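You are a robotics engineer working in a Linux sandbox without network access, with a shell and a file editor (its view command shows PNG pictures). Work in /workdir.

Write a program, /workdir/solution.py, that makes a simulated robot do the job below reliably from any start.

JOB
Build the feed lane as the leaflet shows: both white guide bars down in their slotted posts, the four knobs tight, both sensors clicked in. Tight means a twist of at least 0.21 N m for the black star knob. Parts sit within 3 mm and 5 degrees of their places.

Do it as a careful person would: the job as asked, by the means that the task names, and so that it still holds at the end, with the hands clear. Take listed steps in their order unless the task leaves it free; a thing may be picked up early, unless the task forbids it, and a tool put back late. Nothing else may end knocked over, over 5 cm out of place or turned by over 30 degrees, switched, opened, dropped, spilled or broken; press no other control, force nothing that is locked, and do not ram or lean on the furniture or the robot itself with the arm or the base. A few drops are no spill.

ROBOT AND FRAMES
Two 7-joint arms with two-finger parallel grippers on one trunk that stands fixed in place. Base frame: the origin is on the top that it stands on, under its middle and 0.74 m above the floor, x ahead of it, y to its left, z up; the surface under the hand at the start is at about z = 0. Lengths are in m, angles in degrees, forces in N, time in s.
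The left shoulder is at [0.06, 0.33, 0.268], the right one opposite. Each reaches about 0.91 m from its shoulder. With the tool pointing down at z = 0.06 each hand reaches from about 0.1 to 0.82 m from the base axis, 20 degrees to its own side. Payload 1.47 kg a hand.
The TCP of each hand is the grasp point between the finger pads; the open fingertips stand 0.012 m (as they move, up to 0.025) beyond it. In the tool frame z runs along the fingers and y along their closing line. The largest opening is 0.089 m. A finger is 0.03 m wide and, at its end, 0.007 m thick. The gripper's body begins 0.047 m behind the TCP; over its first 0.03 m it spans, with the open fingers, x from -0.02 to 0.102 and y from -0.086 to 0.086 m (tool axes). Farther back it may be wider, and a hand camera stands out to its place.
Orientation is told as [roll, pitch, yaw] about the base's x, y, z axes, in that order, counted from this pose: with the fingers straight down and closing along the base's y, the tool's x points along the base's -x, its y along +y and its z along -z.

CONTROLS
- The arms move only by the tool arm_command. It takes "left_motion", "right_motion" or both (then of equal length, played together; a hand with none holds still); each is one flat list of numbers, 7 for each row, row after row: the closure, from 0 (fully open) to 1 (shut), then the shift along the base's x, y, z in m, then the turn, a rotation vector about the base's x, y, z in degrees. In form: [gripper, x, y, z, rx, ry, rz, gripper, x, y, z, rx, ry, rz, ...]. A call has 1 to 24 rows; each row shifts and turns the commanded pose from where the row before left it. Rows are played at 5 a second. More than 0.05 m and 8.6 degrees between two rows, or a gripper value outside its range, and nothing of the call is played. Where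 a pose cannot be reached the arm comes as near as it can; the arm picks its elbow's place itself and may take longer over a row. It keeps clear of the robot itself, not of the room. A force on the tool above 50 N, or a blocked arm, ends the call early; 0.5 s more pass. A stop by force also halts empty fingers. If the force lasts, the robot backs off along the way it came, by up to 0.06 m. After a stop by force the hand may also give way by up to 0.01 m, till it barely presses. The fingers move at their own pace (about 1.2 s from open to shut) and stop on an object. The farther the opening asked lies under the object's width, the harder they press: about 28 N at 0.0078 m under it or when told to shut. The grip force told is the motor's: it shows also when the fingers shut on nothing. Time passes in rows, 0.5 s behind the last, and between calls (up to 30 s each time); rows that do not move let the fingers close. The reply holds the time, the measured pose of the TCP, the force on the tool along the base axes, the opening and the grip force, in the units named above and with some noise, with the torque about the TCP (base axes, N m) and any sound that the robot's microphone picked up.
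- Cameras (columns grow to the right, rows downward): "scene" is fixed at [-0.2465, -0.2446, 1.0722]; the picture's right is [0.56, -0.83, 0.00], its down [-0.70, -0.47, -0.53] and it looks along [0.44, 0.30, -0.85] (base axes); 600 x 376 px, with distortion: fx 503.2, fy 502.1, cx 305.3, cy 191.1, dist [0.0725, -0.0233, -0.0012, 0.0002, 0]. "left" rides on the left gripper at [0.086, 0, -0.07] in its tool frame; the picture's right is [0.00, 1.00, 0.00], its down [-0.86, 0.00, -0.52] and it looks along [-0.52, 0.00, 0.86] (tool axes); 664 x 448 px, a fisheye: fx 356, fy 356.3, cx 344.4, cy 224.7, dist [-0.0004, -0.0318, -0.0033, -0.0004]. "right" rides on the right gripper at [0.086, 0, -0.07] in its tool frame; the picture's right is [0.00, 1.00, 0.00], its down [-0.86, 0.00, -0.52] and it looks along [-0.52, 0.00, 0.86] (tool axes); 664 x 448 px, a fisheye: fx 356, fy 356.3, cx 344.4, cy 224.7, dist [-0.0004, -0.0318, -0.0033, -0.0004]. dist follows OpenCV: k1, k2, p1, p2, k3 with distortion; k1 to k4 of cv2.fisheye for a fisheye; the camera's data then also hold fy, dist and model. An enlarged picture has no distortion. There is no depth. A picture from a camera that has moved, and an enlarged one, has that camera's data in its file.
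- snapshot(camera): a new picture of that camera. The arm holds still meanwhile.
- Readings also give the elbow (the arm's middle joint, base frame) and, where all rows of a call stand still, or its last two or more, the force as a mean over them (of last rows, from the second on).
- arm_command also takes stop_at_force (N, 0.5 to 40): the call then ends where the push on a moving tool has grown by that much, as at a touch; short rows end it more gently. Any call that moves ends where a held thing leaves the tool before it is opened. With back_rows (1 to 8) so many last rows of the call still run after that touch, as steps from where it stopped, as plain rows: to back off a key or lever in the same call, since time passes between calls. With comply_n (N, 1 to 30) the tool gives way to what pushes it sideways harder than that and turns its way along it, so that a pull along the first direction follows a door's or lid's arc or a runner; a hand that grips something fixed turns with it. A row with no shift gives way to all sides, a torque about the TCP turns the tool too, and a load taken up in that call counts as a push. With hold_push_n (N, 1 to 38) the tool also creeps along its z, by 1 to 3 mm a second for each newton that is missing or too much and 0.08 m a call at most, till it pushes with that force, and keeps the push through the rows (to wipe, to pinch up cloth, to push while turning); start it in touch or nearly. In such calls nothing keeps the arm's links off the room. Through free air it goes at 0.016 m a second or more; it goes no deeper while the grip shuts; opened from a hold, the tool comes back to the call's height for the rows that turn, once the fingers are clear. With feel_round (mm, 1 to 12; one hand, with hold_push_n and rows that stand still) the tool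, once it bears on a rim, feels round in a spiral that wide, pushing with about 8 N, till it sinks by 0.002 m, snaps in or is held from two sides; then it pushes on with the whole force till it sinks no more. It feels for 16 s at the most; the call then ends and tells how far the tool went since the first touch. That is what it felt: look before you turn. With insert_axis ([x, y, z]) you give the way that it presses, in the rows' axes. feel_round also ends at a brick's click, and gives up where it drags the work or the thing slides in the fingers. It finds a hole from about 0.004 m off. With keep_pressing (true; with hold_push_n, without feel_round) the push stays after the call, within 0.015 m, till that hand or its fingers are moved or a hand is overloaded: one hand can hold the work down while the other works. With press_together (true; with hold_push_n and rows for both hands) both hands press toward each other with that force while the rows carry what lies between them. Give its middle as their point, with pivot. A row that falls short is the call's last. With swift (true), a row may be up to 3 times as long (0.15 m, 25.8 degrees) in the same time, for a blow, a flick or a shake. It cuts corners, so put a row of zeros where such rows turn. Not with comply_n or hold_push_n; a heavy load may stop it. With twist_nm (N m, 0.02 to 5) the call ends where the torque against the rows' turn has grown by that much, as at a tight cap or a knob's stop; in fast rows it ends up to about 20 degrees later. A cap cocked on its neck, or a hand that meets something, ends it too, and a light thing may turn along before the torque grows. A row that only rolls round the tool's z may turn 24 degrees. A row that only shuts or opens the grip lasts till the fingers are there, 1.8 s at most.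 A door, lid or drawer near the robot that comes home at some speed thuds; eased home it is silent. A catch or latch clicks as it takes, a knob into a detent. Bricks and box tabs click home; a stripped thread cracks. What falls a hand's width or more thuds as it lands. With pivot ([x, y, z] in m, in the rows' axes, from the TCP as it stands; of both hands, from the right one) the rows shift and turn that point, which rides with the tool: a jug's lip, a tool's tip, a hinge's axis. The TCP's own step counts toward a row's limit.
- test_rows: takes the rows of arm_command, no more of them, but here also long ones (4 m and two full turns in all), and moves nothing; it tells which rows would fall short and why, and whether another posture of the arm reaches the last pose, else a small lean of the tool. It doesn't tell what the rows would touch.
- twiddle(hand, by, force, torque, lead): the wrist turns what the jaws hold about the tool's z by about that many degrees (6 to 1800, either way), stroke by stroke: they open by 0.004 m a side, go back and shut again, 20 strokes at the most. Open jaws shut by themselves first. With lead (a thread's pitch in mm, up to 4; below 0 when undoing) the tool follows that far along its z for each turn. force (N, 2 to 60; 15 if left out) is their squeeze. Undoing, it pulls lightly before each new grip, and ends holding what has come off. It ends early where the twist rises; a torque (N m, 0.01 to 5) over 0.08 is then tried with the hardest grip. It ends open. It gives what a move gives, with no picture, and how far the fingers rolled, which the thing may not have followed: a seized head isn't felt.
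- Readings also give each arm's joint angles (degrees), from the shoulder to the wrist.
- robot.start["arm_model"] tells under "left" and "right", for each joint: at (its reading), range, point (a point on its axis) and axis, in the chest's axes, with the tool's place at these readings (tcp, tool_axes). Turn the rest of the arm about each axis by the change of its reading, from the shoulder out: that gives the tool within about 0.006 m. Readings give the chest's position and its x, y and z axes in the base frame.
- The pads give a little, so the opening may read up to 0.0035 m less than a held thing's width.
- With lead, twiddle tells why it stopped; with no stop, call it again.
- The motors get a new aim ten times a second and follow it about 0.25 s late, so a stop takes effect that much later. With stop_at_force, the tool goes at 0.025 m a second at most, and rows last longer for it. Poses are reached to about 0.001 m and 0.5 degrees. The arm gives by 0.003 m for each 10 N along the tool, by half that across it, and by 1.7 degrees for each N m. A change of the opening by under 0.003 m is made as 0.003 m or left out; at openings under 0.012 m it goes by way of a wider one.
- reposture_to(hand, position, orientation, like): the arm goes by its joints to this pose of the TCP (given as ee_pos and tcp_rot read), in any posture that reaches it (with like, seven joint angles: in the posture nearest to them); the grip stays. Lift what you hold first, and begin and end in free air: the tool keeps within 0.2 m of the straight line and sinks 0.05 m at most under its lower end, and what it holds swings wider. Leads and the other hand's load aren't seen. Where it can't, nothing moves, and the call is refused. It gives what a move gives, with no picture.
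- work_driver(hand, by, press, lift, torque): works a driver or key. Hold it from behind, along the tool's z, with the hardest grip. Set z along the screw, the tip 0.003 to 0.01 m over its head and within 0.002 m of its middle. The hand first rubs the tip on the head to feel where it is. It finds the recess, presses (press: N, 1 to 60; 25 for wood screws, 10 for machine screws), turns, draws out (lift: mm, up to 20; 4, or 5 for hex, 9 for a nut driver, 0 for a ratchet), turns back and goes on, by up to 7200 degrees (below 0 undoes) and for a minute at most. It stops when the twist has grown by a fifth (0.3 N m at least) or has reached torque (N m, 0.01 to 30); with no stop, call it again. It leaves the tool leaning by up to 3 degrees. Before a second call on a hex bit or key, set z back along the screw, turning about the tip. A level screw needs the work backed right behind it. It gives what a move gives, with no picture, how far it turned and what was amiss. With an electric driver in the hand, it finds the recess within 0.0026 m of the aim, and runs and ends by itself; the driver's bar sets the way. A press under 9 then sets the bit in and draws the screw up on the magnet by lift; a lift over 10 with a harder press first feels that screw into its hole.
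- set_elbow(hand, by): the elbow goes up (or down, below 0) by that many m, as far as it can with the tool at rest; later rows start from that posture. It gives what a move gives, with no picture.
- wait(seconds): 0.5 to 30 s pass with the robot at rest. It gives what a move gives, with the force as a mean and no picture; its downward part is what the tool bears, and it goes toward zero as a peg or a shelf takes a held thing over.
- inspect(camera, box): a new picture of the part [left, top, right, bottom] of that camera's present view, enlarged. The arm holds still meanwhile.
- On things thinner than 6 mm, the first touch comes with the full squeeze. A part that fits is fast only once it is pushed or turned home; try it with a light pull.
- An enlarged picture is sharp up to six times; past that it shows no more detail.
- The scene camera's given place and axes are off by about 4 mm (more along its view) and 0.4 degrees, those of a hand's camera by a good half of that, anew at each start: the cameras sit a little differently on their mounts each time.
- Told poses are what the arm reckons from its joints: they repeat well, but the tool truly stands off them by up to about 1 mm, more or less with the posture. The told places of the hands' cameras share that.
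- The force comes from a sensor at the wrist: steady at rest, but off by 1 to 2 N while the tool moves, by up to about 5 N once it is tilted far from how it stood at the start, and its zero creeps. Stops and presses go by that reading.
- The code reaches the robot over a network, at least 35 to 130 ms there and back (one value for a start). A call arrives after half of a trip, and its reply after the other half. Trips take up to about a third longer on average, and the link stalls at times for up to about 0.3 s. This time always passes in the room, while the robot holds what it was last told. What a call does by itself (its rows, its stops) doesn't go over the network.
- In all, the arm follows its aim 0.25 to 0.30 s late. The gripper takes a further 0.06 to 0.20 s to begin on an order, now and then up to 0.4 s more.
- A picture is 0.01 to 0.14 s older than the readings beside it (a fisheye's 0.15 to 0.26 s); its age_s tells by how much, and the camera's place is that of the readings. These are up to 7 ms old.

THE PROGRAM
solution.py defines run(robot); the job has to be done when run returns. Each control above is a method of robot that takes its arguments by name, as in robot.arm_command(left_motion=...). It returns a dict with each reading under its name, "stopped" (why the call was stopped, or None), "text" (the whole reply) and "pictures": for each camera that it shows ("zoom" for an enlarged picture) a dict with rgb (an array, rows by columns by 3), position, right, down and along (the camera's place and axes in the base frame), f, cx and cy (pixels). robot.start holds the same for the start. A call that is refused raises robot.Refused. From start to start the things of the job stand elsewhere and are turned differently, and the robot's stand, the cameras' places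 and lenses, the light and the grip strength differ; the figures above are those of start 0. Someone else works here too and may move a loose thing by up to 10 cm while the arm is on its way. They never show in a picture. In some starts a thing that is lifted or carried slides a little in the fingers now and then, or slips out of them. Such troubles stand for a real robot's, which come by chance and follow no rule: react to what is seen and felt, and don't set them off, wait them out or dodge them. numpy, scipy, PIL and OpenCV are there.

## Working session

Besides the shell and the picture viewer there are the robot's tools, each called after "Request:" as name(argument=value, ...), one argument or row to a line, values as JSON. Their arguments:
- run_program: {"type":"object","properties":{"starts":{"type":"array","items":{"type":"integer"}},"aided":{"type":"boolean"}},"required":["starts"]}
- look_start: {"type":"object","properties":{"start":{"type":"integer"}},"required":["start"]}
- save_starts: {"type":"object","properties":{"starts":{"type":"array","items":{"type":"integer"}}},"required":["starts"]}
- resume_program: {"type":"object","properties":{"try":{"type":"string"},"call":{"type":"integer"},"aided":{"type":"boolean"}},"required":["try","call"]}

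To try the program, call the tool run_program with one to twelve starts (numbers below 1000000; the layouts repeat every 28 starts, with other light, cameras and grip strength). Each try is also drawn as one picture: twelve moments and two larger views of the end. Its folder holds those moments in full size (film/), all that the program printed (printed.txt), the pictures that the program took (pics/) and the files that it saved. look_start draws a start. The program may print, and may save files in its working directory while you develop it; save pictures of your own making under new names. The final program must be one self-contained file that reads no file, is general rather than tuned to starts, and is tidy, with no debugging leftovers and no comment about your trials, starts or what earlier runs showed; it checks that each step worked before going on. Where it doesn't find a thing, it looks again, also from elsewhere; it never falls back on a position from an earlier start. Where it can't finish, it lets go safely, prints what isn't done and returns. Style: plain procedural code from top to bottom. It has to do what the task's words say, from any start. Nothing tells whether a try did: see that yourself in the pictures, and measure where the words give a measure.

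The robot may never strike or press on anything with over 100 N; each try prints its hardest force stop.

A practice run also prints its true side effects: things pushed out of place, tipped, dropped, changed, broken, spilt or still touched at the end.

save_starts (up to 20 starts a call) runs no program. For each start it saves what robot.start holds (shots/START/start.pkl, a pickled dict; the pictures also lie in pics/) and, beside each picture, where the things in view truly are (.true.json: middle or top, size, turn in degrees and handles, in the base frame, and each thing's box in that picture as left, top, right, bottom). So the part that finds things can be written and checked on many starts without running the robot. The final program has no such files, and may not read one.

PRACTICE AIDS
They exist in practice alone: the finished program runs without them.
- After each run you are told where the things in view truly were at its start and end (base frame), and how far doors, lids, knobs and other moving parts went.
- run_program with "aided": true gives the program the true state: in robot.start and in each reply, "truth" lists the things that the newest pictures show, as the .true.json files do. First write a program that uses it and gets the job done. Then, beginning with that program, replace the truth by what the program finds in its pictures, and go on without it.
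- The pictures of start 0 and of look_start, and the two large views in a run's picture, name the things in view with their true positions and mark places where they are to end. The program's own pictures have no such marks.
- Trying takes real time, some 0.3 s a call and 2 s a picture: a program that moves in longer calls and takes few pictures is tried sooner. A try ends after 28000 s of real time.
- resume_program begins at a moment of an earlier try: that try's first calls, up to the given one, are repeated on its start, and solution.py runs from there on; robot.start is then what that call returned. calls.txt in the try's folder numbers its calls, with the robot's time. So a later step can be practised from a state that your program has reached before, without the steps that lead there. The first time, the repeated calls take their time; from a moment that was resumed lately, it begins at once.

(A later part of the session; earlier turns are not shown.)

```bash
cd /workdir; cat src/c_move.py src/d_models.py
```

```text
# ------------------------------------------------------------------ moving

LINK_ROOM, SELF_ROOM, TRAVEL_ROOM = 0.018, 0.02, 0.02
MAST_LEEWAY = (0, 0, 0, 0.008)      # the mast needs less room than the arms keep from each other
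PARKINGS = np.array([(0, -20, 0, 105, 0, 95, 0), (-45, -20, 0, 105, 0, 95, 0), (-85, -20, 0, 105, 0, 95, 0),
                     (0, -25, 0, 60, 0, 100, 0), (20, -20, -20, 40, 0, 60, 0), (60, -18, -60, 35, 0, 30, 0),
                     (90, -40, 0, 45, 0, 45, 0), (100, 15, 70, 40, 0, 45, 0), (160, 25, 0, 50, 0, 60, 0)], float)


class Trouble(Exception):
    """A step did not go as planned."""


class Refusal(Trouble):
    """The robot would not do a call, and nothing moved."""


def other(hand):
    return HANDS[hand == "left"]


def joints(hand):
    return np.array(cell.reply[hand + "_joint angles"], float)


def tcp(hand):
    T = pose(cell.reply[hand + "_ee_pos"])
    T[:3, :3] = Rotation.from_euler("xyz", cell.reply[hand + "_tcp_rot"], degrees=True).as_matrix() @ DOWN[:3, :3]
    return T


def finger_gap(hand):
    return cell.reply[hand + "_finger_gap"]


def force(hand):
    return np.array(cell.reply.get(hand + "_mean force", cell.reply[hand + "_wrist_force"]), float)


def torque(hand):
    return np.array(cell.reply[hand + "_torque"], float)


def call(control, **arguments):
    """Runs a control that gives readings, and tells why it was stopped, if it was."""
    try:
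        cell.reply = getattr(cell.robot, control)(**arguments)
    except cell.robot.Refused as refusal:
        raise Refusal(f"{control} was refused: {refusal}") from None
    return cell.reply["stopped"]


def rows_through(hand, poses, step, angle):
    rows, A = [], cell.aim[hand]
    for B in poses:
        for T in between(A, B, step, angle):
            rows.append([cell.closure[hand], *(T[:3, 3] - A[:3, 3]), *turn_between(A, T)])
            A = T
    return rows


def play(hand, rows, **options):
    """Plays rows, keeps track of the commanded pose, and tells why they were stopped, if they were."""
    for first in range(0, len(rows), 24):
        batch, aim = np.array(rows[first:first + 24]), cell.aim[hand]
        stopped = call("arm_command", **{hand + "_motion": batch.ravel().tolist()}, **options)
        for row in batch:
            aim = nudged(aim, row[1:4], row[4:])
        now = tcp(hand)
        trust = 0.75 if not stopped and apart(aim, now)[0] < 0.0015 and "hold_push_n" not in options else 0
        cell.aim[hand] = nudged(now, trust * (aim[:3, 3] - now[:3, 3]), trust * turn_between(now, aim))
        if stopped:
            return stopped
    return None


def still(hand, count=1):
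    return [[cell.closure[hand], 0, 0, 0, 0, 0, 0]] * count


def glide(hand, *poses, step=0.03):
    """Straight moves through free air."""
    stopped = play(hand, rows_through(hand, poses, step, 8) + still(hand))
    if stopped or apart(tcp(hand), poses[-1])[0] > 0.006:
        raise Trouble(stopped or "the arm fell short of its aim")


def set_gap(hand, gap):
    cell.closure[hand] = float(np.clip(1 - gap / FULL_GAP, 0, 1))
    play(hand, still(hand))


def other_spheres(hand, movable=False):
    """The mast and the other arm; of an arm that may yet make way, only its column."""
    spheres, owner = present_spheres(other(hand))
    spheres[:, 3] += 0.008
    return np.vstack([cell.mast - MAST_LEEWAY, spheres[owner == 0] if movable else spheres])


def plan_moves(hand, poses, gripper, boxes, near=None, hand_room=0.002, count=48):
    """Postures for straight moves through the poses (steps x 7), clear of everything, or None."""
    middles = np.array([carry(T, gripper[:, :3]) for T in poses])
    wrists = [carry(T, (0, 0, -0.247)) - cell.arms[hand].points[0] for T in poses]
    if (room_gaps(middles, boxes) - gripper[:, 3]).min() < hand_room or norm(wrists, axis=1).max() > 0.725:
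        return None
    Q = postures_for(hand, poses[0], count)
    others = other_spheres(hand, movable=True)
    if len(Q):
        links, _, own = clearances(hand, Q, gripper, boxes, others)
        Q = Q[(links > LINK_ROOM) & (own > SELF_ROOM)]
    if not len(Q):
        return None
    ways, smooth = follow(hand, Q, poses)
    ways = ways[:, smooth].transpose(1, 0, 2)
    if not len(ways):
        return None
    links, grip, own = (c.reshape(len(ways), -1).min(axis=1)
                        for c in clearances(hand, ways.reshape(-1, 7), gripper, boxes, others))
    travel = np.abs(ways[:, 0] - (joints(hand) if near is None else near)) @ (1, 1, 1, 1, 1.5, 1, 0.3)
    limits = cell.arms[hand].limits
    spare = np.minimum(ways - limits[:, 0], limits[:, 1] - ways).min(axis=(1, 2))
    cost = (travel / 100 + np.abs(ways[:, 0, [2, 4]]).sum(axis=1) / 150 - 40 * np.minimum(links, 0.06)
            - 80 * np.minimum(own, 0.04) - np.minimum(spare, 15) / 10)
    cost[(links < LINK_ROOM) | (own < SELF_ROOM) | (grip < hand_room)] = np.inf
    return ways[np.argmin(cost)] if np.isfinite(cost.min()) else None


def joint_line(a, b):
    return np.linspace(a, b, int(np.abs((b - a) * (1, 1, 1, 1, 0.7, 0.7, 0.5)).max() / 2.5) + 2)


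def plan_travel(hand, goal, detour):
    """A clear way by the joints to posture `goal`: straight, else by two trees that grow together."""
    start, gripper, boxes, others = joints(hand), present_gripper(hand), travel_boxes(), other_spheres(hand)
    ends = np.array([start, goal])
    at_ends = np.array(clearances(hand, ends, gripper, boxes, others)) - 0.003
    wanted = np.array([[LINK_ROOM + 0.008], [TRAVEL_ROOM], [SELF_ROOM + 0.006]])
    slant = np.degrees(np.arccos(np.clip(-tool_poses(hand, ends)[:, 2, 2], -1, 1))).max()
    most_slant = slant + 50 if cell.held[hand] else 181

    def clear(Q):
        from_ends = np.abs(Q[:, None] - ends).max(axis=2)
        needed = np.minimum(wanted, (at_ends[:, None] + 0.001 * from_ends).min(axis=2))
        upright = -tool_poses(hand, Q)[:, 2, 2] > np.cos(np.radians(min(most_slant, 180))) - 1e-6
        return (np.array(clearances(hand, Q, gripper, boxes, others)) >= needed).all(axis=0) & upright

    def grow(tree, target):
        nearest = min(range(len(tree)), key=lambda k: norm((tree[k][0] - target)[:6]))
        line = joint_line(tree[nearest][0], target)
        good = int(np.cumprod(clear(line)).sum())
        if good == len(line) or good > 4:
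            tree.append((line[-1] if good == len(line) else line[good - 3], nearest))
        return good == len(line)

    def branch(tree):
        k, way = len(tree) - 1, []
        while k is not None:
            way.append(tree[k][0])
            k = tree[k][1]
        return way

    trees, limits = ([(start, None)], [(goal, None)]), cell.arms[hand].limits - (-6, 6)
    limits[3, 0] = 32
    for _ in range(40 if detour else 1):
        corners = [np.clip((start + goal) / 2 + cell.rng.normal(size=7) * 25, *limits.T)] * detour + [goal]
        if all(clear(joint_line(a, b)).all() for a, b in zip([start] + corners, corners)):
            return corners
    for attempt in range(700):
        a, b = trees[attempt % 2], trees[1 - attempt % 2]
        sample = start + cell.rng.uniform() * (goal - start) + cell.rng.normal(size=7) * min(12 + attempt / 3, 70)
        size = len(a)
        grow(a, np.clip(sample, *limits.T))
        if len(a) > size and grow(b, a[-1][0]):
            way = branch(trees[0])[::-1] + branch(trees[1])[1:]
            break
    else:
        raise Trouble("no clear way for the arm")
    for _ in range(2):
        points = np.vstack([way[0]] + [np.linspace(p, q, 5)[1:] for p, q in zip(way, way[1:])])
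        k, way = 0, [points[0]]
        while k < len(points) - 1:
            k = next(j for j in range(len(points) - 1, k, -1)
                     if j == k + 1 or clear(joint_line(points[k], points[j])).all())
            way.append(points[k])
        way.reverse()
    return way[1:]


def reposture(hand, posture):
    T = tool_poses(hand, posture)[0]
    angles = Rotation.from_matrix(T[:3, :3] @ DOWN[:3, :3].T).as_euler("xyz", degrees=True)
    stopped = call("reposture_to", hand=hand, position=T[:3, 3].tolist(), orientation=angles.tolist(),
                   like=posture.tolist())
    cell.aim[hand] = tcp(hand) if stopped else T
    if stopped:
        raise Trouble(stopped)


def go_by_joints(hand, corners, stride):
    """Follows a planned way in legs short enough for the arm to keep to it; tells whether it did."""
    for corner in corners:
        start = joints(hand)
        legs = int(np.abs((corner - start) * (1, 1, 1, 1, 0.7, 0.7, 0.35)).max() / stride) + 1
        for posture in np.linspace(start, corner, legs + 1)[1:]:
            before = joints(hand)  # dbg
            try:
                reposture(hand, posture)
            except Refusal as refusal:
                log("REFUSED", hand, joints(hand), posture, joints(other(hand)), refusal)  # dbg
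                return False
            if posture_error(hand, posture) > 0.03:
                log("STRAYED", hand, before, posture, joints(hand), posture_error(hand, posture))  # dbg
                return False
    return True


def travel(hand, goal):
    """Takes the arm to a posture; where the robot does not follow the plan, by other ways in shorter legs."""
    for attempt in range(7):
        arrived = go_by_joints(hand, plan_travel(hand, goal, detour=attempt > 1), 25 if attempt else 50)
        if posture_error(hand, goal) < (0.012 if attempt < 2 else 0.03 if not arrived else 0.05):
            return
    raise Trouble("the arm did not take the planned posture")


def posture_error(hand, posture):
    """How far any part of the arm is from where that posture would have it."""
    middles = body_spheres(hand, np.array([joints(hand), posture]), HOUSING)[0]
    return norm(middles[0] - middles[1], axis=1).max()


def make_way(hand, way, sight):
    """Parks the other arm if it stands near the postures that this one is about to take, or in its sight."""
    idle, gripper = other(hand), present_gripper(hand)
    middles, radii, owner = body_spheres(hand, np.vstack([joint_line(joints(hand), way[0])[::3], way[::2]]), gripper)
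    swept, radii = middles[:, owner > 0].reshape(-1, 3), np.tile(radii[owner > 0], len(middles))
    swept, radii = np.vstack([swept, sight[:, :3]]), np.r_[radii, sight[:, 3] - 0.04]
    Q = np.vstack([joints(idle), PARKINGS])
    Q[:, 6] = Q[0, 6]
    parked, sizes, owner = body_spheres(idle, Q, present_gripper(idle))
    room = np.array([sphere_gap(p[owner > 0], sizes[owner > 0], swept, radii) for p in parked])
    cost = np.abs(Q - Q[0]).sum(axis=1) / 200 - 100 * np.minimum(room, 0.06)
    cost[1:][np.min(clearances(idle, Q[1:], present_gripper(idle), travel_boxes(), other_spheres(idle)), axis=0) < 0.025] = np.inf
    if np.argmin(cost) > 0:
        travel(idle, Q[np.argmin(cost)])


def go_to(hand, way, sight=np.zeros((0, 4))):
    """Brings the arm to the first posture of planned moves."""
    make_way(hand, way, sight)
    travel(hand, way[0])


# ------------------------------------------------------------------ the things' shapes

def rectangle(x, y, half_x, half_y):
    return np.array([(-1, -1), (1, -1), (1, 1), (-1, 1)]) * (half_x, half_y) + (x, y)


def circle(x, y, radius, lobes=0.0):
    angles = np.linspace(0, 2 * np.pi, 36, endpoint=False)
    return (radius + lobes * np.cos(6 * angles))[:, None] * np.c_[np.cos(angles), np.sin(angles)] + (x, y)


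def edge(a, b):
    """Samples along an edge: place, step to the next sample, and a normal that stays zero
    for an edge which is seen from every side."""
    count = int(norm(np.subtract(b, a)) / 0.00203) + 1
    step = np.subtract(b, a) / count
    return np.c_[a + (np.arange(count)[:, None] + 0.5) * step, np.tile(step, (count, 1)), np.zeros((count, 3))]


def rim(outline, z):
    return np.vstack([edge((*a, z), (*b, z)) for a, b in zip(outline, np.roll(outline, -1, axis=0))])


def uprights(outline, low, high):
    return np.vstack([edge((*corner, low), (*corner, high)) for corner in outline])


def flanks(x, y, radius, low, high):
    """The two lines that outline a cylinder; they are moved out to its sides for each view."""
    lines = [edge((x, y, low), (x, y, high)) for _ in range(2)]
    lines[0][:, 6], lines[1][:, 6] = radius, -radius
    return np.vstack(lines)


def prism(outline, low, high):
    """A convex solid as planes (normal, offset), slightly shrunk so as not to hide its own edges."""
    normals = unit((np.roll(outline, -1, axis=0) - outline) @ [[0, -1], [1, 0]])
    planes = np.c_[normals, np.zeros(len(outline)), (normals * outline).sum(axis=1)]
    return np.vstack([planes, (0, 0, 1, high), (0, 0, -1, -low)]) - (0, 0, 0, 0.0001)


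def cuboid(half):
    outline = rectangle(0, 0, *half[:2])
    return [rim(outline, half[2]), rim(outline, -half[2]), uprights(outline, -half[2], half[2])], \
           [prism(outline, -half[2], half[2])]


def shape(half, colour, edges, solids, rests=((0, 0, 0),), spins=None):
    """`rests` are the turns in which it can lie; a round thing has `spins`, the turns about its z worth trying."""
    edges = np.vstack(edges)
    return SimpleNamespace(half=np.array(half), colour=colour, edges=edges, solids=solids, rests=rests, spins=spins,
                           span=norm(edges[:, :3], axis=1).max() + 0.015)


PLATE_TOP, POCKET_FLOOR, STUD_TOP = 0.016, 0.011, 0.145
CORNERS = rectangle(0, 0, 1, 1)
STUDS = CORNERS * (0.052, 0.166)


def plate_shape():
    outlines = [rectangle(*c, 0.0178, 0.0208) for c in CORNERS * (0.052, 0.159)]
    outlines += [rectangle(x, 0, 0.0098, 0.1208) for x in (-0.02, 0.02)]
    outlines += [rectangle(0, -0.165, 0.0278, 0.0118), rectangle(0, 0, 0.0819, 0.1999)]
    edges = [rim(o, PLATE_TOP) for o in outlines] + [rim(circle(*c, 0.0047), 0.0189) for c in CORNERS * (0.073, 0.191)]
    for c in STUDS:
        edges += [rim(circle(*c, 0.003), STUD_TOP), flanks(*c, 0.004, 0.127, STUD_TOP - 0.001)]
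    return shape((0.082, 0.2, PLATE_TOP), "dark", edges, [prism(circle(*c, 0.0039)[::3], 0, STUD_TOP - 0.001) for c in STUDS])


def post_shape(side=0.0132, back=0.0075):
    outline = np.array([(-0.02, -0.017), (0.02, -0.017), (0.02, -side), (back, -side), (back, side), (0.02, side),
                        (0.02, 0.017), (-0.02, 0.017)])
    edges = [rim(o, z) for o in (outline, circle(-0.007, 0, 0.0048)) for z in (-0.0525, 0.0525)]
    walls = [rectangle((back - 0.02) / 2, 0, (back + 0.02) / 2, 0.017)]
    walls += [rectangle(0, s * (0.017 + side) / 2, 0.02, (0.017 - side) / 2) for s in (-1, 1)]
    return shape((0.02, 0.017, 0.0525), "light", edges + [uprights(outline, -0.0525, 0.0525)],
                 [prism(o, -0.0525, 0.0525) for o in walls])


def knob_shape():
    edges = [rim(circle(0, 0, 0.01385, 0.0008), 0.012), rim(circle(0, 0, 0.005)[::6], 0.012)]
    edges += [rim(circle(0, 0, 0.0157, 0.0008), z) for z in (0.0098, -0.001)]
    solids = [prism(circle(0, 0, 0.0164)[::6], -0.001, 0.0098), prism(circle(0, 0, 0.0146)[::6], -0.001, 0.012)]
    return shape((0.0155, 0.0155, 0.012), "dark", edges, solids, spins=(0, 20, 40))


def sensor_shape():
    steps = ((0.009, -0.0262, -0.003), (0.013, -0.003, 0.002), (0.0105, 0.002, 0.0262))
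    edges = [e for r, low, high in steps[1:]        # the stem mirrors its surroundings and shows no true edges
             for e in (rim(circle(0, 0, r), low), rim(circle(0, 0, r), high), flanks(0, 0, r, low, high))]
    return shape((0.013, 0.013, 0.027), "orange", edges, [prism(circle(0, 0, r)[::2], low, high) for r, low, high in steps],
                 rests=((0, 0, 0), (0, 90, 0)), spins=(0,))


def box_shape(half, colour, holes=(), rests=((0, 0, 0),)):
    """A box, with holes (x, y, radius) that go through it from the top."""
    edges, solids = cuboid(half)
    return shape(half, colour, edges + [rim(circle(*h), z) for h in holes for z in (-half[2], half[2])], solids, rests)


PLATE = plate_shape()
LEAFLET = box_shape((0.07, 0.222, 0.158), None)
FINGER = box_shape((0.017, 0.007, 0.031), None)
SHAPES = {"plate": PLATE, "post": post_shape(), "knob": knob_shape(), "sensor": sensor_shape(),
          "strip": box_shape((0.12, 0.009, 0.008), "green"), "block": box_shape((0.0108, 0.0268, 0.0273), "red"),
          "bar": box_shape((0.1495, 0.0108, 0.049), "light"),
          "bridge": box_shape((0.022, 0.07, 0.006), "blue", [(0, -0.052, 0.0048), (0, 0.052, 0.0048), (0, 0, 0.0096)]),
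          "holder": box_shape((0.046, 0.019, 0.0145), "grey", [(-0.025, 0, 0.01), (0.025, 0, 0.01)])}
```

```bash
cd /workdir; cat src/e_see.py src/f_find.py
```

```text
# ------------------------------------------------------------------ pictures

def camera_pose(data):
    T = np.eye(4)
    T[:3] = np.array([data["right"], data["down"], data["along"], data["position"]], float).T
    return T


def read_picture(hand, data):
    """A hand camera's picture, with the camera's corrected pose and what of the robot is in the way."""
    gap = finger_gap(hand)
    return SimpleNamespace(
        hand=hand, rgb=np.asarray(data["rgb"], np.float32), pose=camera_pose(data) @ cell.mount[hand], tool=tcp(hand),
        f=np.array([data["f"], data.get("fy", data["f"])]), middle=np.array([data["cx"], data["cy"]]),
        fisheye=data.get("dist"), spheres=np.vstack([cell.mast] + [present_spheres(h, False)[0] for h in HANDS]),
        fingers=[(FINGER, tcp(hand) @ pose((0, side * (gap / 2 + 0.006), tip_reach(gap) - 0.029))) for side in (-1, 1)],
        slopes=None, colours=None)


def snapshot(hand):
    return read_picture(hand, cell.robot.snapshot(camera=hand)["pictures"][hand])


def lens_at(hand, tool):
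    """The hand's camera as it would stand with the tool at that pose."""
    lens = cell.lens[hand]
    return SimpleNamespace(**{**vars(lens), "pose": tool @ inv(lens.tool) @ lens.pose})


def enlargement(hand, points):
    """An enlarged picture that covers the points."""
    height, width = cell.lens[hand].rgb.shape[:2]
    pixels = np.clip(project(lens_at(hand, tcp(hand)), points), 0, (width, height))
    size = np.clip(np.ptp(pixels, axis=0).max() + 20, 120, height)
    corner = np.clip((pixels.min(axis=0) + pixels.max(axis=0) - size) / 2, 0, (width - size, height - size))
    box = [int(v) for v in (*corner, *(corner + size))]
    return read_picture(hand, cell.robot.inspect(camera=hand, box=box)["pictures"]["zoom"])


def project(picture, points):
    local = (np.asarray(points) - picture.pose[:3, 3]) @ picture.pose[:3, :3]
    if picture.fisheye is None:
        return local[..., :2] / np.maximum(local[..., 2:], 1e-3) * picture.f + picture.middle
    off = norm(local[..., :2], axis=-1, keepdims=True) + 1e-12
    angle = np.arctan2(off, local[..., 2:])
    bent = np.where(angle < 1.2, angle * np.polyval([*picture.fisheye[::-1], 1], angle ** 2), 9)
    return local[..., :2] / off * bent * picture.f + picture.middle


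def sample(image, pixels):
    """The image at pixels (rows x columns x 2); zero outside it."""
    return cv2.remap(image, np.clip(pixels, -9, 9999).astype(np.float32), None, cv2.INTER_LINEAR)


def behind_solid(points, eye, planes):
    """Which points a convex solid hides from the eye."""
    here, there = points @ planes[:, :3].T - planes[:, 3], planes[:, :3] @ eye - planes[:, 3]
    crossing = here / np.where(here == there, 1e-12, here - there)
    enter = np.where(here > 0, np.where(there > 0, 9, crossing), 0).max(axis=1)
    return enter < np.where((here <= 0) & (there > 0), crossing, 1).min(axis=1)


def behind_spheres(points, eye, spheres):
    spheres = spheres[norm(spheres[:, :3] - eye, axis=1) > spheres[:, 3] + 0.014]
    rays, toward = points - eye, spheres[:, :3] - eye
    along = np.clip(unit(rays) @ toward.T, 0, norm(rays, axis=1, keepdims=True))
    return ((toward ** 2).sum(axis=1) - 2 * along * (unit(rays) @ toward.T) + along ** 2 < spheres[:, 3] ** 2).any(axis=1)


def hidden(points, eye, things):
    """Which points the things, each a (shape, pose), hide from the eye."""
    mask = np.zeros(len(points), bool)
    for form, T in things:
        near = norm(np.cross(unit(points - eye), T[:3, 3] - eye), axis=1) < form.span
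        for planes in form.solids if near.any() else ():
            mask[near] |= behind_solid(carry(inv(T), points[near]), carry(inv(T), eye), planes)
    return mask


def visible_edges(picture, form, T, things):
    """Places and steps, in the shape's frame, of the edge samples that the picture can show."""
    eye = picture.pose[:3, 3]
    points, steps, radii = form.edges[:, :3], form.edges[:, 3:6], form.edges[:, 6:7]
    points = points + radii * unit(np.cross(steps, carry(inv(T), eye) - points))
    pixels = project(picture, carry(T, points))
    keep = ((pixels > 4) & (pixels < np.array(picture.rgb.shape[1::-1]) - 5)).all(axis=1)
    placed = carry(T, points[keep])
    keep[keep] = ~(behind_spheres(placed, eye, picture.spheres) |
                   hidden(placed, eye, [(form, T), *things, *picture.fingers]))
    return points[keep], steps[keep]


def edge_candidates(picture, pixels, normals, reach):
    """Offsets (pixels) and strengths of the clearest brightness or colour steps across each sample."""
    if picture.slopes is None:
        smooth = cv2.GaussianBlur(picture.rgb, (0, 0), 1.0)
        picture.slopes = [cv2.Sobel(smooth, -1, *d, scale=1 / 8) for d in ((1, 0), (0, 1))] + [smooth.mean(axis=2)]
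    offsets = np.arange(-reach, reach + 1.0)
    gx, gy, level = (sample(image, pixels[:, None] + offsets[:, None] * normals[:, None]) for image in picture.slopes)
    nx, ny = normals[:, None, None, 0], normals[:, None, None, 1]
    across, along = norm(gx * nx + gy * ny, axis=2), norm(gy * nx - gx * ny, axis=2)
    before, here, after = across[:, :-2], across[:, 1:-1], across[:, 2:]
    contrast = (np.maximum(across - along - 0.5, 0) / (level + 25))[:, 1:-1] * (here > before) * (here >= after)
    where = offsets[1:-1] + np.clip((before - after) / np.minimum(2 * (before - 2 * here + after), -1e-6), -1, 1)
    best = np.argsort(-contrast, axis=1)[:, :4]
    contrast = np.take_along_axis(contrast, best, axis=1)
    return np.take_along_axis(where, best, axis=1), contrast / (contrast + 0.03)


def measure(form, pictures, place, values, spread, reach, things):
    """For each visible edge sample: how it moves with the values, where steps lie near it (both
    in m), their strengths, the sample's weight and the size of a pixel there."""
    rows = []
    for picture in pictures:
        T = place(values)
        points, steps = visible_edges(picture, form, T, things)
        if not len(points):
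            continue
        pixels = project(picture, carry(T, points))
        tangents = project(picture, carry(T, points + steps)) - pixels
        normals = unit(tangents) @ [[0, 1], [-1, 0]]
        grain = norm(carry(T, points) - picture.pose[:3, 3], axis=1) / picture.f[0]
        moves = [((project(picture, carry(place(values + d), points)) - pixels) * normals).sum(axis=1)
                 for d in 0.01 * np.diag(spread)]
        where, strength = edge_candidates(picture, pixels, normals, int(min(reach / np.median(grain), 70)) + 4)
        rows.append((100 * np.transpose(moves) * grain[:, None], where * grain[:, None], strength,
                     np.minimum(norm(tangents, axis=1) / 5, 1), grain))
    return [np.concatenate(column) for column in zip(*rows)]


def fit_edges(form, pictures, place, spread, reach, things=(), starts=24):
    """Fits values, expected near zero within `spread`, so that the shape at place(values)
    lies on the edges in the pictures. Also tells what share of its visible edges is borne out (edges that alone
    fix a value count more), that share among the edges that fix each value, and how doubtful each value remains."""
    spread = np.array(spread, float)
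    values, support = np.zeros(len(spread)), 0.0
    for reach, starts in ((reach, starts), (reach / 4, 1), (0.0005, 1)):
        seen = measure(form, pictures, place, values, spread, reach, things)
        if not seen or seen[3].sum() < 4:
            return values, 0.0, 0 * spread, spread
        moves, where, strength, weight, grain = seen
        finest = np.maximum(0.7 * grain, 0.00015)
        trust = weight * min(0.3, 60 / weight.sum())
        guesses = cell.rng.normal(size=(starts, len(spread))) * (np.arange(starts) > 0)[:, None]
        for width in np.geomspace(reach / 4, 0.0001, 10):
            width = np.maximum(width, finest)
            misses = where - (guesses @ moves.T)[..., None]
            match = strength * np.exp(-0.5 * (misses / width[:, None]) ** 2)
            share = match / (match.sum(axis=2, keepdims=True) + 0.25) * (trust / width ** 2)[:, None]
            stiffness = (moves.T * share.sum(axis=2)[:, None]) @ moves + np.eye(len(spread))
            pull = (share * misses).sum(axis=2) @ moves - guesses - values / spread
            guesses = guesses + np.linalg.solve(stiffness, pull[..., None])[..., 0]
        full = (moves.T * trust / finest ** 2) @ moves + np.eye(len(spread))
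        leverage = weight * ((moves @ inv(full)) * moves).sum(axis=1) / finest ** 2
        supports = match.max(axis=2) @ (weight / weight.sum() + leverage / leverage.sum()) / 2
        best = np.argmax(supports - 0.002 * ((guesses + values / spread) ** 2).sum(axis=1))
        values, support = values + guesses[best] * spread, supports[best]
    fixing = moves.T ** 2 * trust / finest ** 2
    shares = (fixing @ match[best].max(axis=1) + 1) / (fixing.sum(axis=1) + 1)
    return values, support, shares, spread * np.sqrt(np.diag(inv(stiffness[best])))


# ------------------------------------------------------------------ finding things

BOX_CORNERS = np.array([(x, y, z) for z in (-1, 1) for x, y in CORNERS])
TOP_VIEW = 520      # pixels across a picture that is redrawn as seen straight down, 45 degrees to each side


def to_top_view(eye, points):
    rays = np.asarray(points) - eye
    return (rays[..., :2] / np.maximum(-rays[..., 2:], 0.005) + 1) * TOP_VIEW / 2


def paint(mask, pixels, value):
    cv2.fillConvexPoly(mask, cv2.convexHull(np.round(16 * np.clip(pixels, -9999, 9999)).astype(np.int32)), value, shift=4)


def colour_maps(picture):
    """The picture redrawn as seen straight down: where each colour is, judged against the brown
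    of the bench, and where the robot leaves the view free."""
    eye = picture.pose[:3, 3]
    slopes = np.arange(TOP_VIEW) * 2 / TOP_VIEW - 1
    ground = eye + eye[2] * np.dstack([*np.meshgrid(slopes, slopes), np.full((TOP_VIEW, TOP_VIEW), -1)])
    pixels = project(picture, ground)
    free = (sample(np.ones(picture.rgb.shape[:2], np.float32), pixels) > 0.99).astype(np.uint8)
    for *middle, radius in picture.spheres:
        if norm(middle - eye) > radius + 0.014 and middle[2] < eye[2] - radius:
            paint(free, to_top_view(eye, middle + 1.1 * radius * BALL), 0)
    for form, T in picture.fingers:
        paint(free, to_top_view(eye, carry(T, BOX_CORNERS * form.half)), 0)
    free &= ((ground[..., :2] > cell.bench[0] - 0.03) & (ground[..., :2] < cell.bench[1] + 0.02)).all(axis=2)
    red, green, blue = np.log(sample(cv2.GaussianBlur(picture.rgb, (0, 0), 0.6), pixels) + 4).transpose(2, 0, 1)
    tones = np.dstack([red - blue, green - (red + blue) / 2, (red + green + blue) / 3])
    brown = tones[(free > 0) & (np.abs(tones[..., 0] - 0.5) < 0.4) & (np.abs(tones[..., 1]) < 0.15)]
    if len(brown) < 2000:
        return {}, free
    brown = brown[brown[:, 0] > np.percentile(brown[:, 0], 80) - 0.14]
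    warm, green, light = (tones - np.median(brown, axis=0)).transpose(2, 0, 1)
    grey = (warm > -0.8) & (warm < -0.15) & (np.abs(green) < 0.2)
    return {"green": (green > 0.3) & (warm < 0.2), "blue": (warm < -0.9) & (green < 0.3), "red": (warm > 0.5) & (green < -0.3),
            "orange": (warm > 0.75) & (green > -0.3), "grey": grey, "dark": grey & (light < 0.3),
            "light": (warm > -0.8) & (np.abs(green) < 0.2) & (light > 0) & (warm < -0.15 + 0.2 * np.maximum(light - 0.4, 0))}, free


BALL = unit(np.vstack([BOX_CORNERS, np.eye(3), -np.eye(3)]).astype(float))


def outline_points(kind, T):
    """Points that span a thing, and points that span the piece of it which is sure to show its colour."""
    if kind == "sensor":
        cap = [(*p, z) for p in circle(0, 0, 0.0105)[::3] for z in (0.002, 0.027)]
        return carry(T, cap + [(*p, -0.027) for p in circle(0, 0, 0.0105)[::3]]), carry(T, cap)
    if kind == "knob":
        points = carry(T, [(*p, z) for p in circle(0, 0, 0.0155)[::3] for z in (0, 0.011)])
        return points, points
    corners = carry(T, BOX_CORNERS * SHAPES[kind].half)
    corners[:, 2] = np.maximum(corners[:, 2], 0)
    return corners, corners[np.argsort(corners[:, 2])[4:]] if kind in ("post", "bar") else corners


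def match_outline(kind, T, eye, evidence, window):
    """Slides a thing's outline, as seen at pose T, over a window of the evidence (1 for its colour,
    -1 for another, 0 for unknown); gives the best score and pose."""
    whole, sure = (to_top_view(eye, p) for p in outline_points(kind, T))
    corner = np.floor(whole.min(axis=0)) - 5
    masks = np.zeros((2, *(np.ceil(whole.max(axis=0)) + 6 - corner).astype(int)[::-1]), np.uint8)
    paint(masks[0], whole - corner, 1)
    paint(masks[1], sure - corner, 1)
    ring = cv2.dilate(masks[0], np.ones((9, 9), np.uint8)) - masks[0]
    template = (masks[1] / max(masks[1].sum(), 1) - ring / ring.sum()).astype(np.float32) / 2
    size = tuple(int(v) for v in np.array(template.shape[::-1]) + 2 * window)
    patch = cv2.warpAffine(evidence, np.c_[np.eye(2), window - corner], size)
    _, score, _, at = cv2.minMaxLoc(cv2.matchTemplate(patch, template, cv2.TM_CCORR))
    return score, nudged(T, (*((np.array(at) - window) * 2 / TOP_VIEW * (eye[2] - outline_points(kind, T)[1][:, 2].mean())), 0))


def suggestions(picture, kind, things):
    """For each patch of the right colour that no known thing explains: poses worth a closer test."""
    if picture.colours is None:
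        picture.colours = colour_maps(picture)
    form, eye, (colours, free) = SHAPES[kind], picture.pose[:3, 3], picture.colours
    if not colours:
        return
    free, bare = free.copy(), free.copy()
    for known, T in things:
        outline = to_top_view(eye, np.maximum(carry(T, BOX_CORNERS * (known.half + 0.002)), (-9, -9, 0)))
        paint(bare, outline, 0)
        if form.colour in ("dark", "grey") or known.colour not in ("dark", "grey"):
            paint(free, outline, 0)
    evidence = np.where(colours[form.colour], free, -1.0 * free).astype(np.float32)
    count, _, boxes, middles = cv2.connectedComponentsWithStats(
        cv2.morphologyEx((evidence > 0).astype(np.uint8), cv2.MORPH_OPEN, np.ones((3, 3), np.uint8)))
    for box, middle in zip(boxes[1:], middles[1:]):
        found = []
        for rest in form.rests:
            lying = pose(turn=rest)
            lying[2, 3] = np.abs(lying[2, :3]) @ form.half if kind != "plate" else 0
            sure = outline_points(kind, lying)[1]
            spot = eye + (eye[2] - sure[:, 2].mean()) * np.array([*(middle * 2 / TOP_VIEW - 1), -1])
            area = cv2.contourArea(cv2.convexHull(to_top_view(eye, sure - sure.mean(axis=0) + spot).astype(np.float32)))
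            if box[4] < 0.3 * area:
                continue
            span, sectors, step = YAW_SEARCH.get(kind, (180, 1, 4))
            window = int(min(max(box[2:4]) / 3 + 6, 60))
            for sector in np.arange(0, span, step).reshape(sectors, -1):
                tries = []
                for yaw in sector:
                    T = flat(yaw=yaw) @ lying
                    T = nudged(T, spot - outline_points(kind, T)[1].mean(axis=0))
                    tries.append(match_outline(kind, T, eye, evidence, window))
                score, T = match_outline(kind, max(tries, key=lambda t: t[0])[1], eye, evidence, 6)
                if kind == "sensor":
                    stem = to_top_view(eye, carry(T, STEM))[None]
                    score += 0.3 * sample(np.where(colours["grey"] | colours["light"], bare, -0.5 * bare), stem).mean()
                found.append((score, T))
        found = [(score, T) for score, T in found if score > 0.45]
        if found:
            yield found


STEM = np.array([(0, y, z) for y in np.linspace(-0.006, 0.006, 5) for z in np.linspace(-0.025, -0.006, 8)])
YAW_SEARCH = {"post": (360, 4, 10), "sensor": (360, 24, 15), "knob": (60, 1, 60), "block": (180, 1, 6)}


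def refit(form, T, pictures, things, spread=(0.003, 0.003, 0.0005, 0.2, 0.2, 3), starts=24, frame=None):
    """The pose near T at which the shape fits the pictures best. The spread of the shifts and turns
    counts along the axes of `frame`; if there is none, along the base's axes through T."""
    frame = pose(T[:3, 3]) if frame is None else frame
    reach = 2.5 * (max(spread[:3]) + np.radians(max(spread[3:])) * min(form.span, 0.05) / 2)
    spread, fits = [*spread, 8][:7 if form.spins and len(form.spins) > 1 else 6], []
    for spin in form.spins or (0,):
        def place(v):
            return frame @ pose(v[:3], v[3:6]) @ inv(frame) @ T @ flat(yaw=spin + v[6:].sum())

        values, support, shares, doubt = fit_edges(form, pictures, place, spread, reach, things, starts)
        fits.append(SimpleNamespace(pose=place(values), support=support, shares=shares, doubt=doubt))
    fit = max(fits, key=lambda f: f.support)
    if form.spins:
        fit.pose[:3, :3] = Rotation.align_vectors([fit.pose[:3, 2]], [T[:3, 2]])[0].as_matrix() @ T[:3, :3]
    return fit


def aim_camera(hand, point, distance, yaws, slants=(0, 15, 30)):
    """Brings the hand's camera to where it sees the point from above; tells whether it could."""
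    outward = unit((point - cell.arms[hand].points[0]) * (1, 1, 0))
    side = np.cross((0, 0, 1), outward) * (1 if norm((point - cell.arms[hand].points[0])[:2]) < 0.4 else -1)
    around = point + 0.03 * BOX_CORNERS[:4]
    for slant in slants:
        for yaw in yaws:
            T = pose(point, slant * side) @ flat(yaw=yaw) @ DOWN @ pose((0.2 * distance - 0.086, 0, 0.07 - distance))
            way = plan_moves(hand, [T], present_gripper(hand), travel_boxes(), hand_room=0.02)
            if way is None:
                continue
            middles, radii, owner = body_spheres(hand, way[:1], HOUSING)
            body = np.vstack([np.c_[middles[0], radii][owner < 7], other_spheres(hand, movable=True)])
            if not behind_spheres(around, lens_at(hand, T).pose[:3, 3], body).any():
                go_to(hand, way, beads(point, T[:3, 3], 0.07))
                play(hand, still(hand))
                return True
    return False


def yaws_near(yaw):
    return yaw + np.array([0, 40, -40, 80, -80, 130, -130, 180])


def present_yaw(hand):
    return np.degrees(np.arctan2(*-tcp(hand)[1::-1, 0]))


def hands_by_nearness(point):
    return sorted(HANDS, key=lambda hand: norm(point - cell.arms[hand].points[0]))


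def view_from_above(point, distance):
    for hand in hands_by_nearness(point):
        if aim_camera(hand, point, distance, yaws_near(present_yaw(hand))):
            return snapshot(hand)
    return None


def box(low, high):
    return pose(np.add(low, high) / 2), np.subtract(high, low) / 2


def find_plate():
    """Finds the base plate, and from it the bench, the walls and the leaflet's stand."""
    for x, y in ((0.27, 0.0), (0.3, 0.15), (0.3, -0.15), (0.2, 0.0), (0.35, 0.3), (0.35, -0.3)):
        picture = view_from_above(np.array([x, y, 0]), 0.5)
        for found in suggestions(picture, "plate", []) if picture else ():
            fit = refit(PLATE, max(found, key=lambda f: f[0])[1], [picture], [], (0.004, 0.004, 0.002, 0.3, 0.3, 2), 60)
            if fit.support > 0.25:
                set_plate(fit.pose)
                return
    raise Trouble("the base plate was not found")


def set_plate(T):
    x, y = T[:2, 3]
    cell.plate = flat(x, y, 0, np.degrees(np.arctan(T[1, 0] / T[0, 0])))
    cell.bench = np.array([(x - 0.37, y - 0.65), (x + 0.43, y + 0.65)])
    cell.wall_x, cell.wall_y = x + 0.445, y - 0.695
    cell.leaflet = pose((x + 0.227, y, 0), (0, 29.5, 0)) @ pose((0.07, 0, 0.158))
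    cell.fixed = [(cell.leaflet, LEAFLET.half), (raised(cell.plate, PLATE_TOP / 2), PLATE.half * (1, 1, 0.5))]
    cell.fixed += [(cell.plate @ pose((*c, STUD_TOP / 2)), np.array([0.004, 0.004, STUD_TOP / 2])) for c in STUDS]


def solve_mount(pictures):
    """How the camera truly sits on its mount, and where the plate is, from pictures of the plate
    that were taken with the hand turned different ways."""
    def expected(values, picture):
        return picture.pose @ inv(pose(values[:3], values[3:6])) @ inv(picture.pose) @ \
            nudged(cell.plate, (*values[6:8], 0), (0, 0, values[8]))

    def misfit(values):
        errors = [values[:3] / 0.003, values[3:6] / 0.25]
        for picture, T in fits:
            below, E = picture.pose[:3, 3] * (1, 1, 0), expected(values, picture)
            errors += [(carry(E @ inv(T), below) - below) / 0.0003, turn_between(T, E) / 0.06]
        return np.concatenate(errors)

    values = np.zeros(9)
    for spread, tries in ((0.003, 80), (0.001, 30)):
        fits = [refit(PLATE, expected(values, p), [p], [], [spread] * 3 + [100 * spread] * 3, tries) for p in pictures]
        fits = [(p, fit.pose) for p, fit in zip(pictures, fits) if fit.support > max(0.4, 0.8 * max(f.support for f in fits))]
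        values = least_squares(misfit, values, loss="soft_l1", x_scale=[0.001] * 3 + [0.1] * 3 + [0.001, 0.001, 0.1]).x
    return pose(values[:3], values[3:6]), nudged(cell.plate, (*values[6:8], 0), (0, 0, values[8])), len(fits)
```

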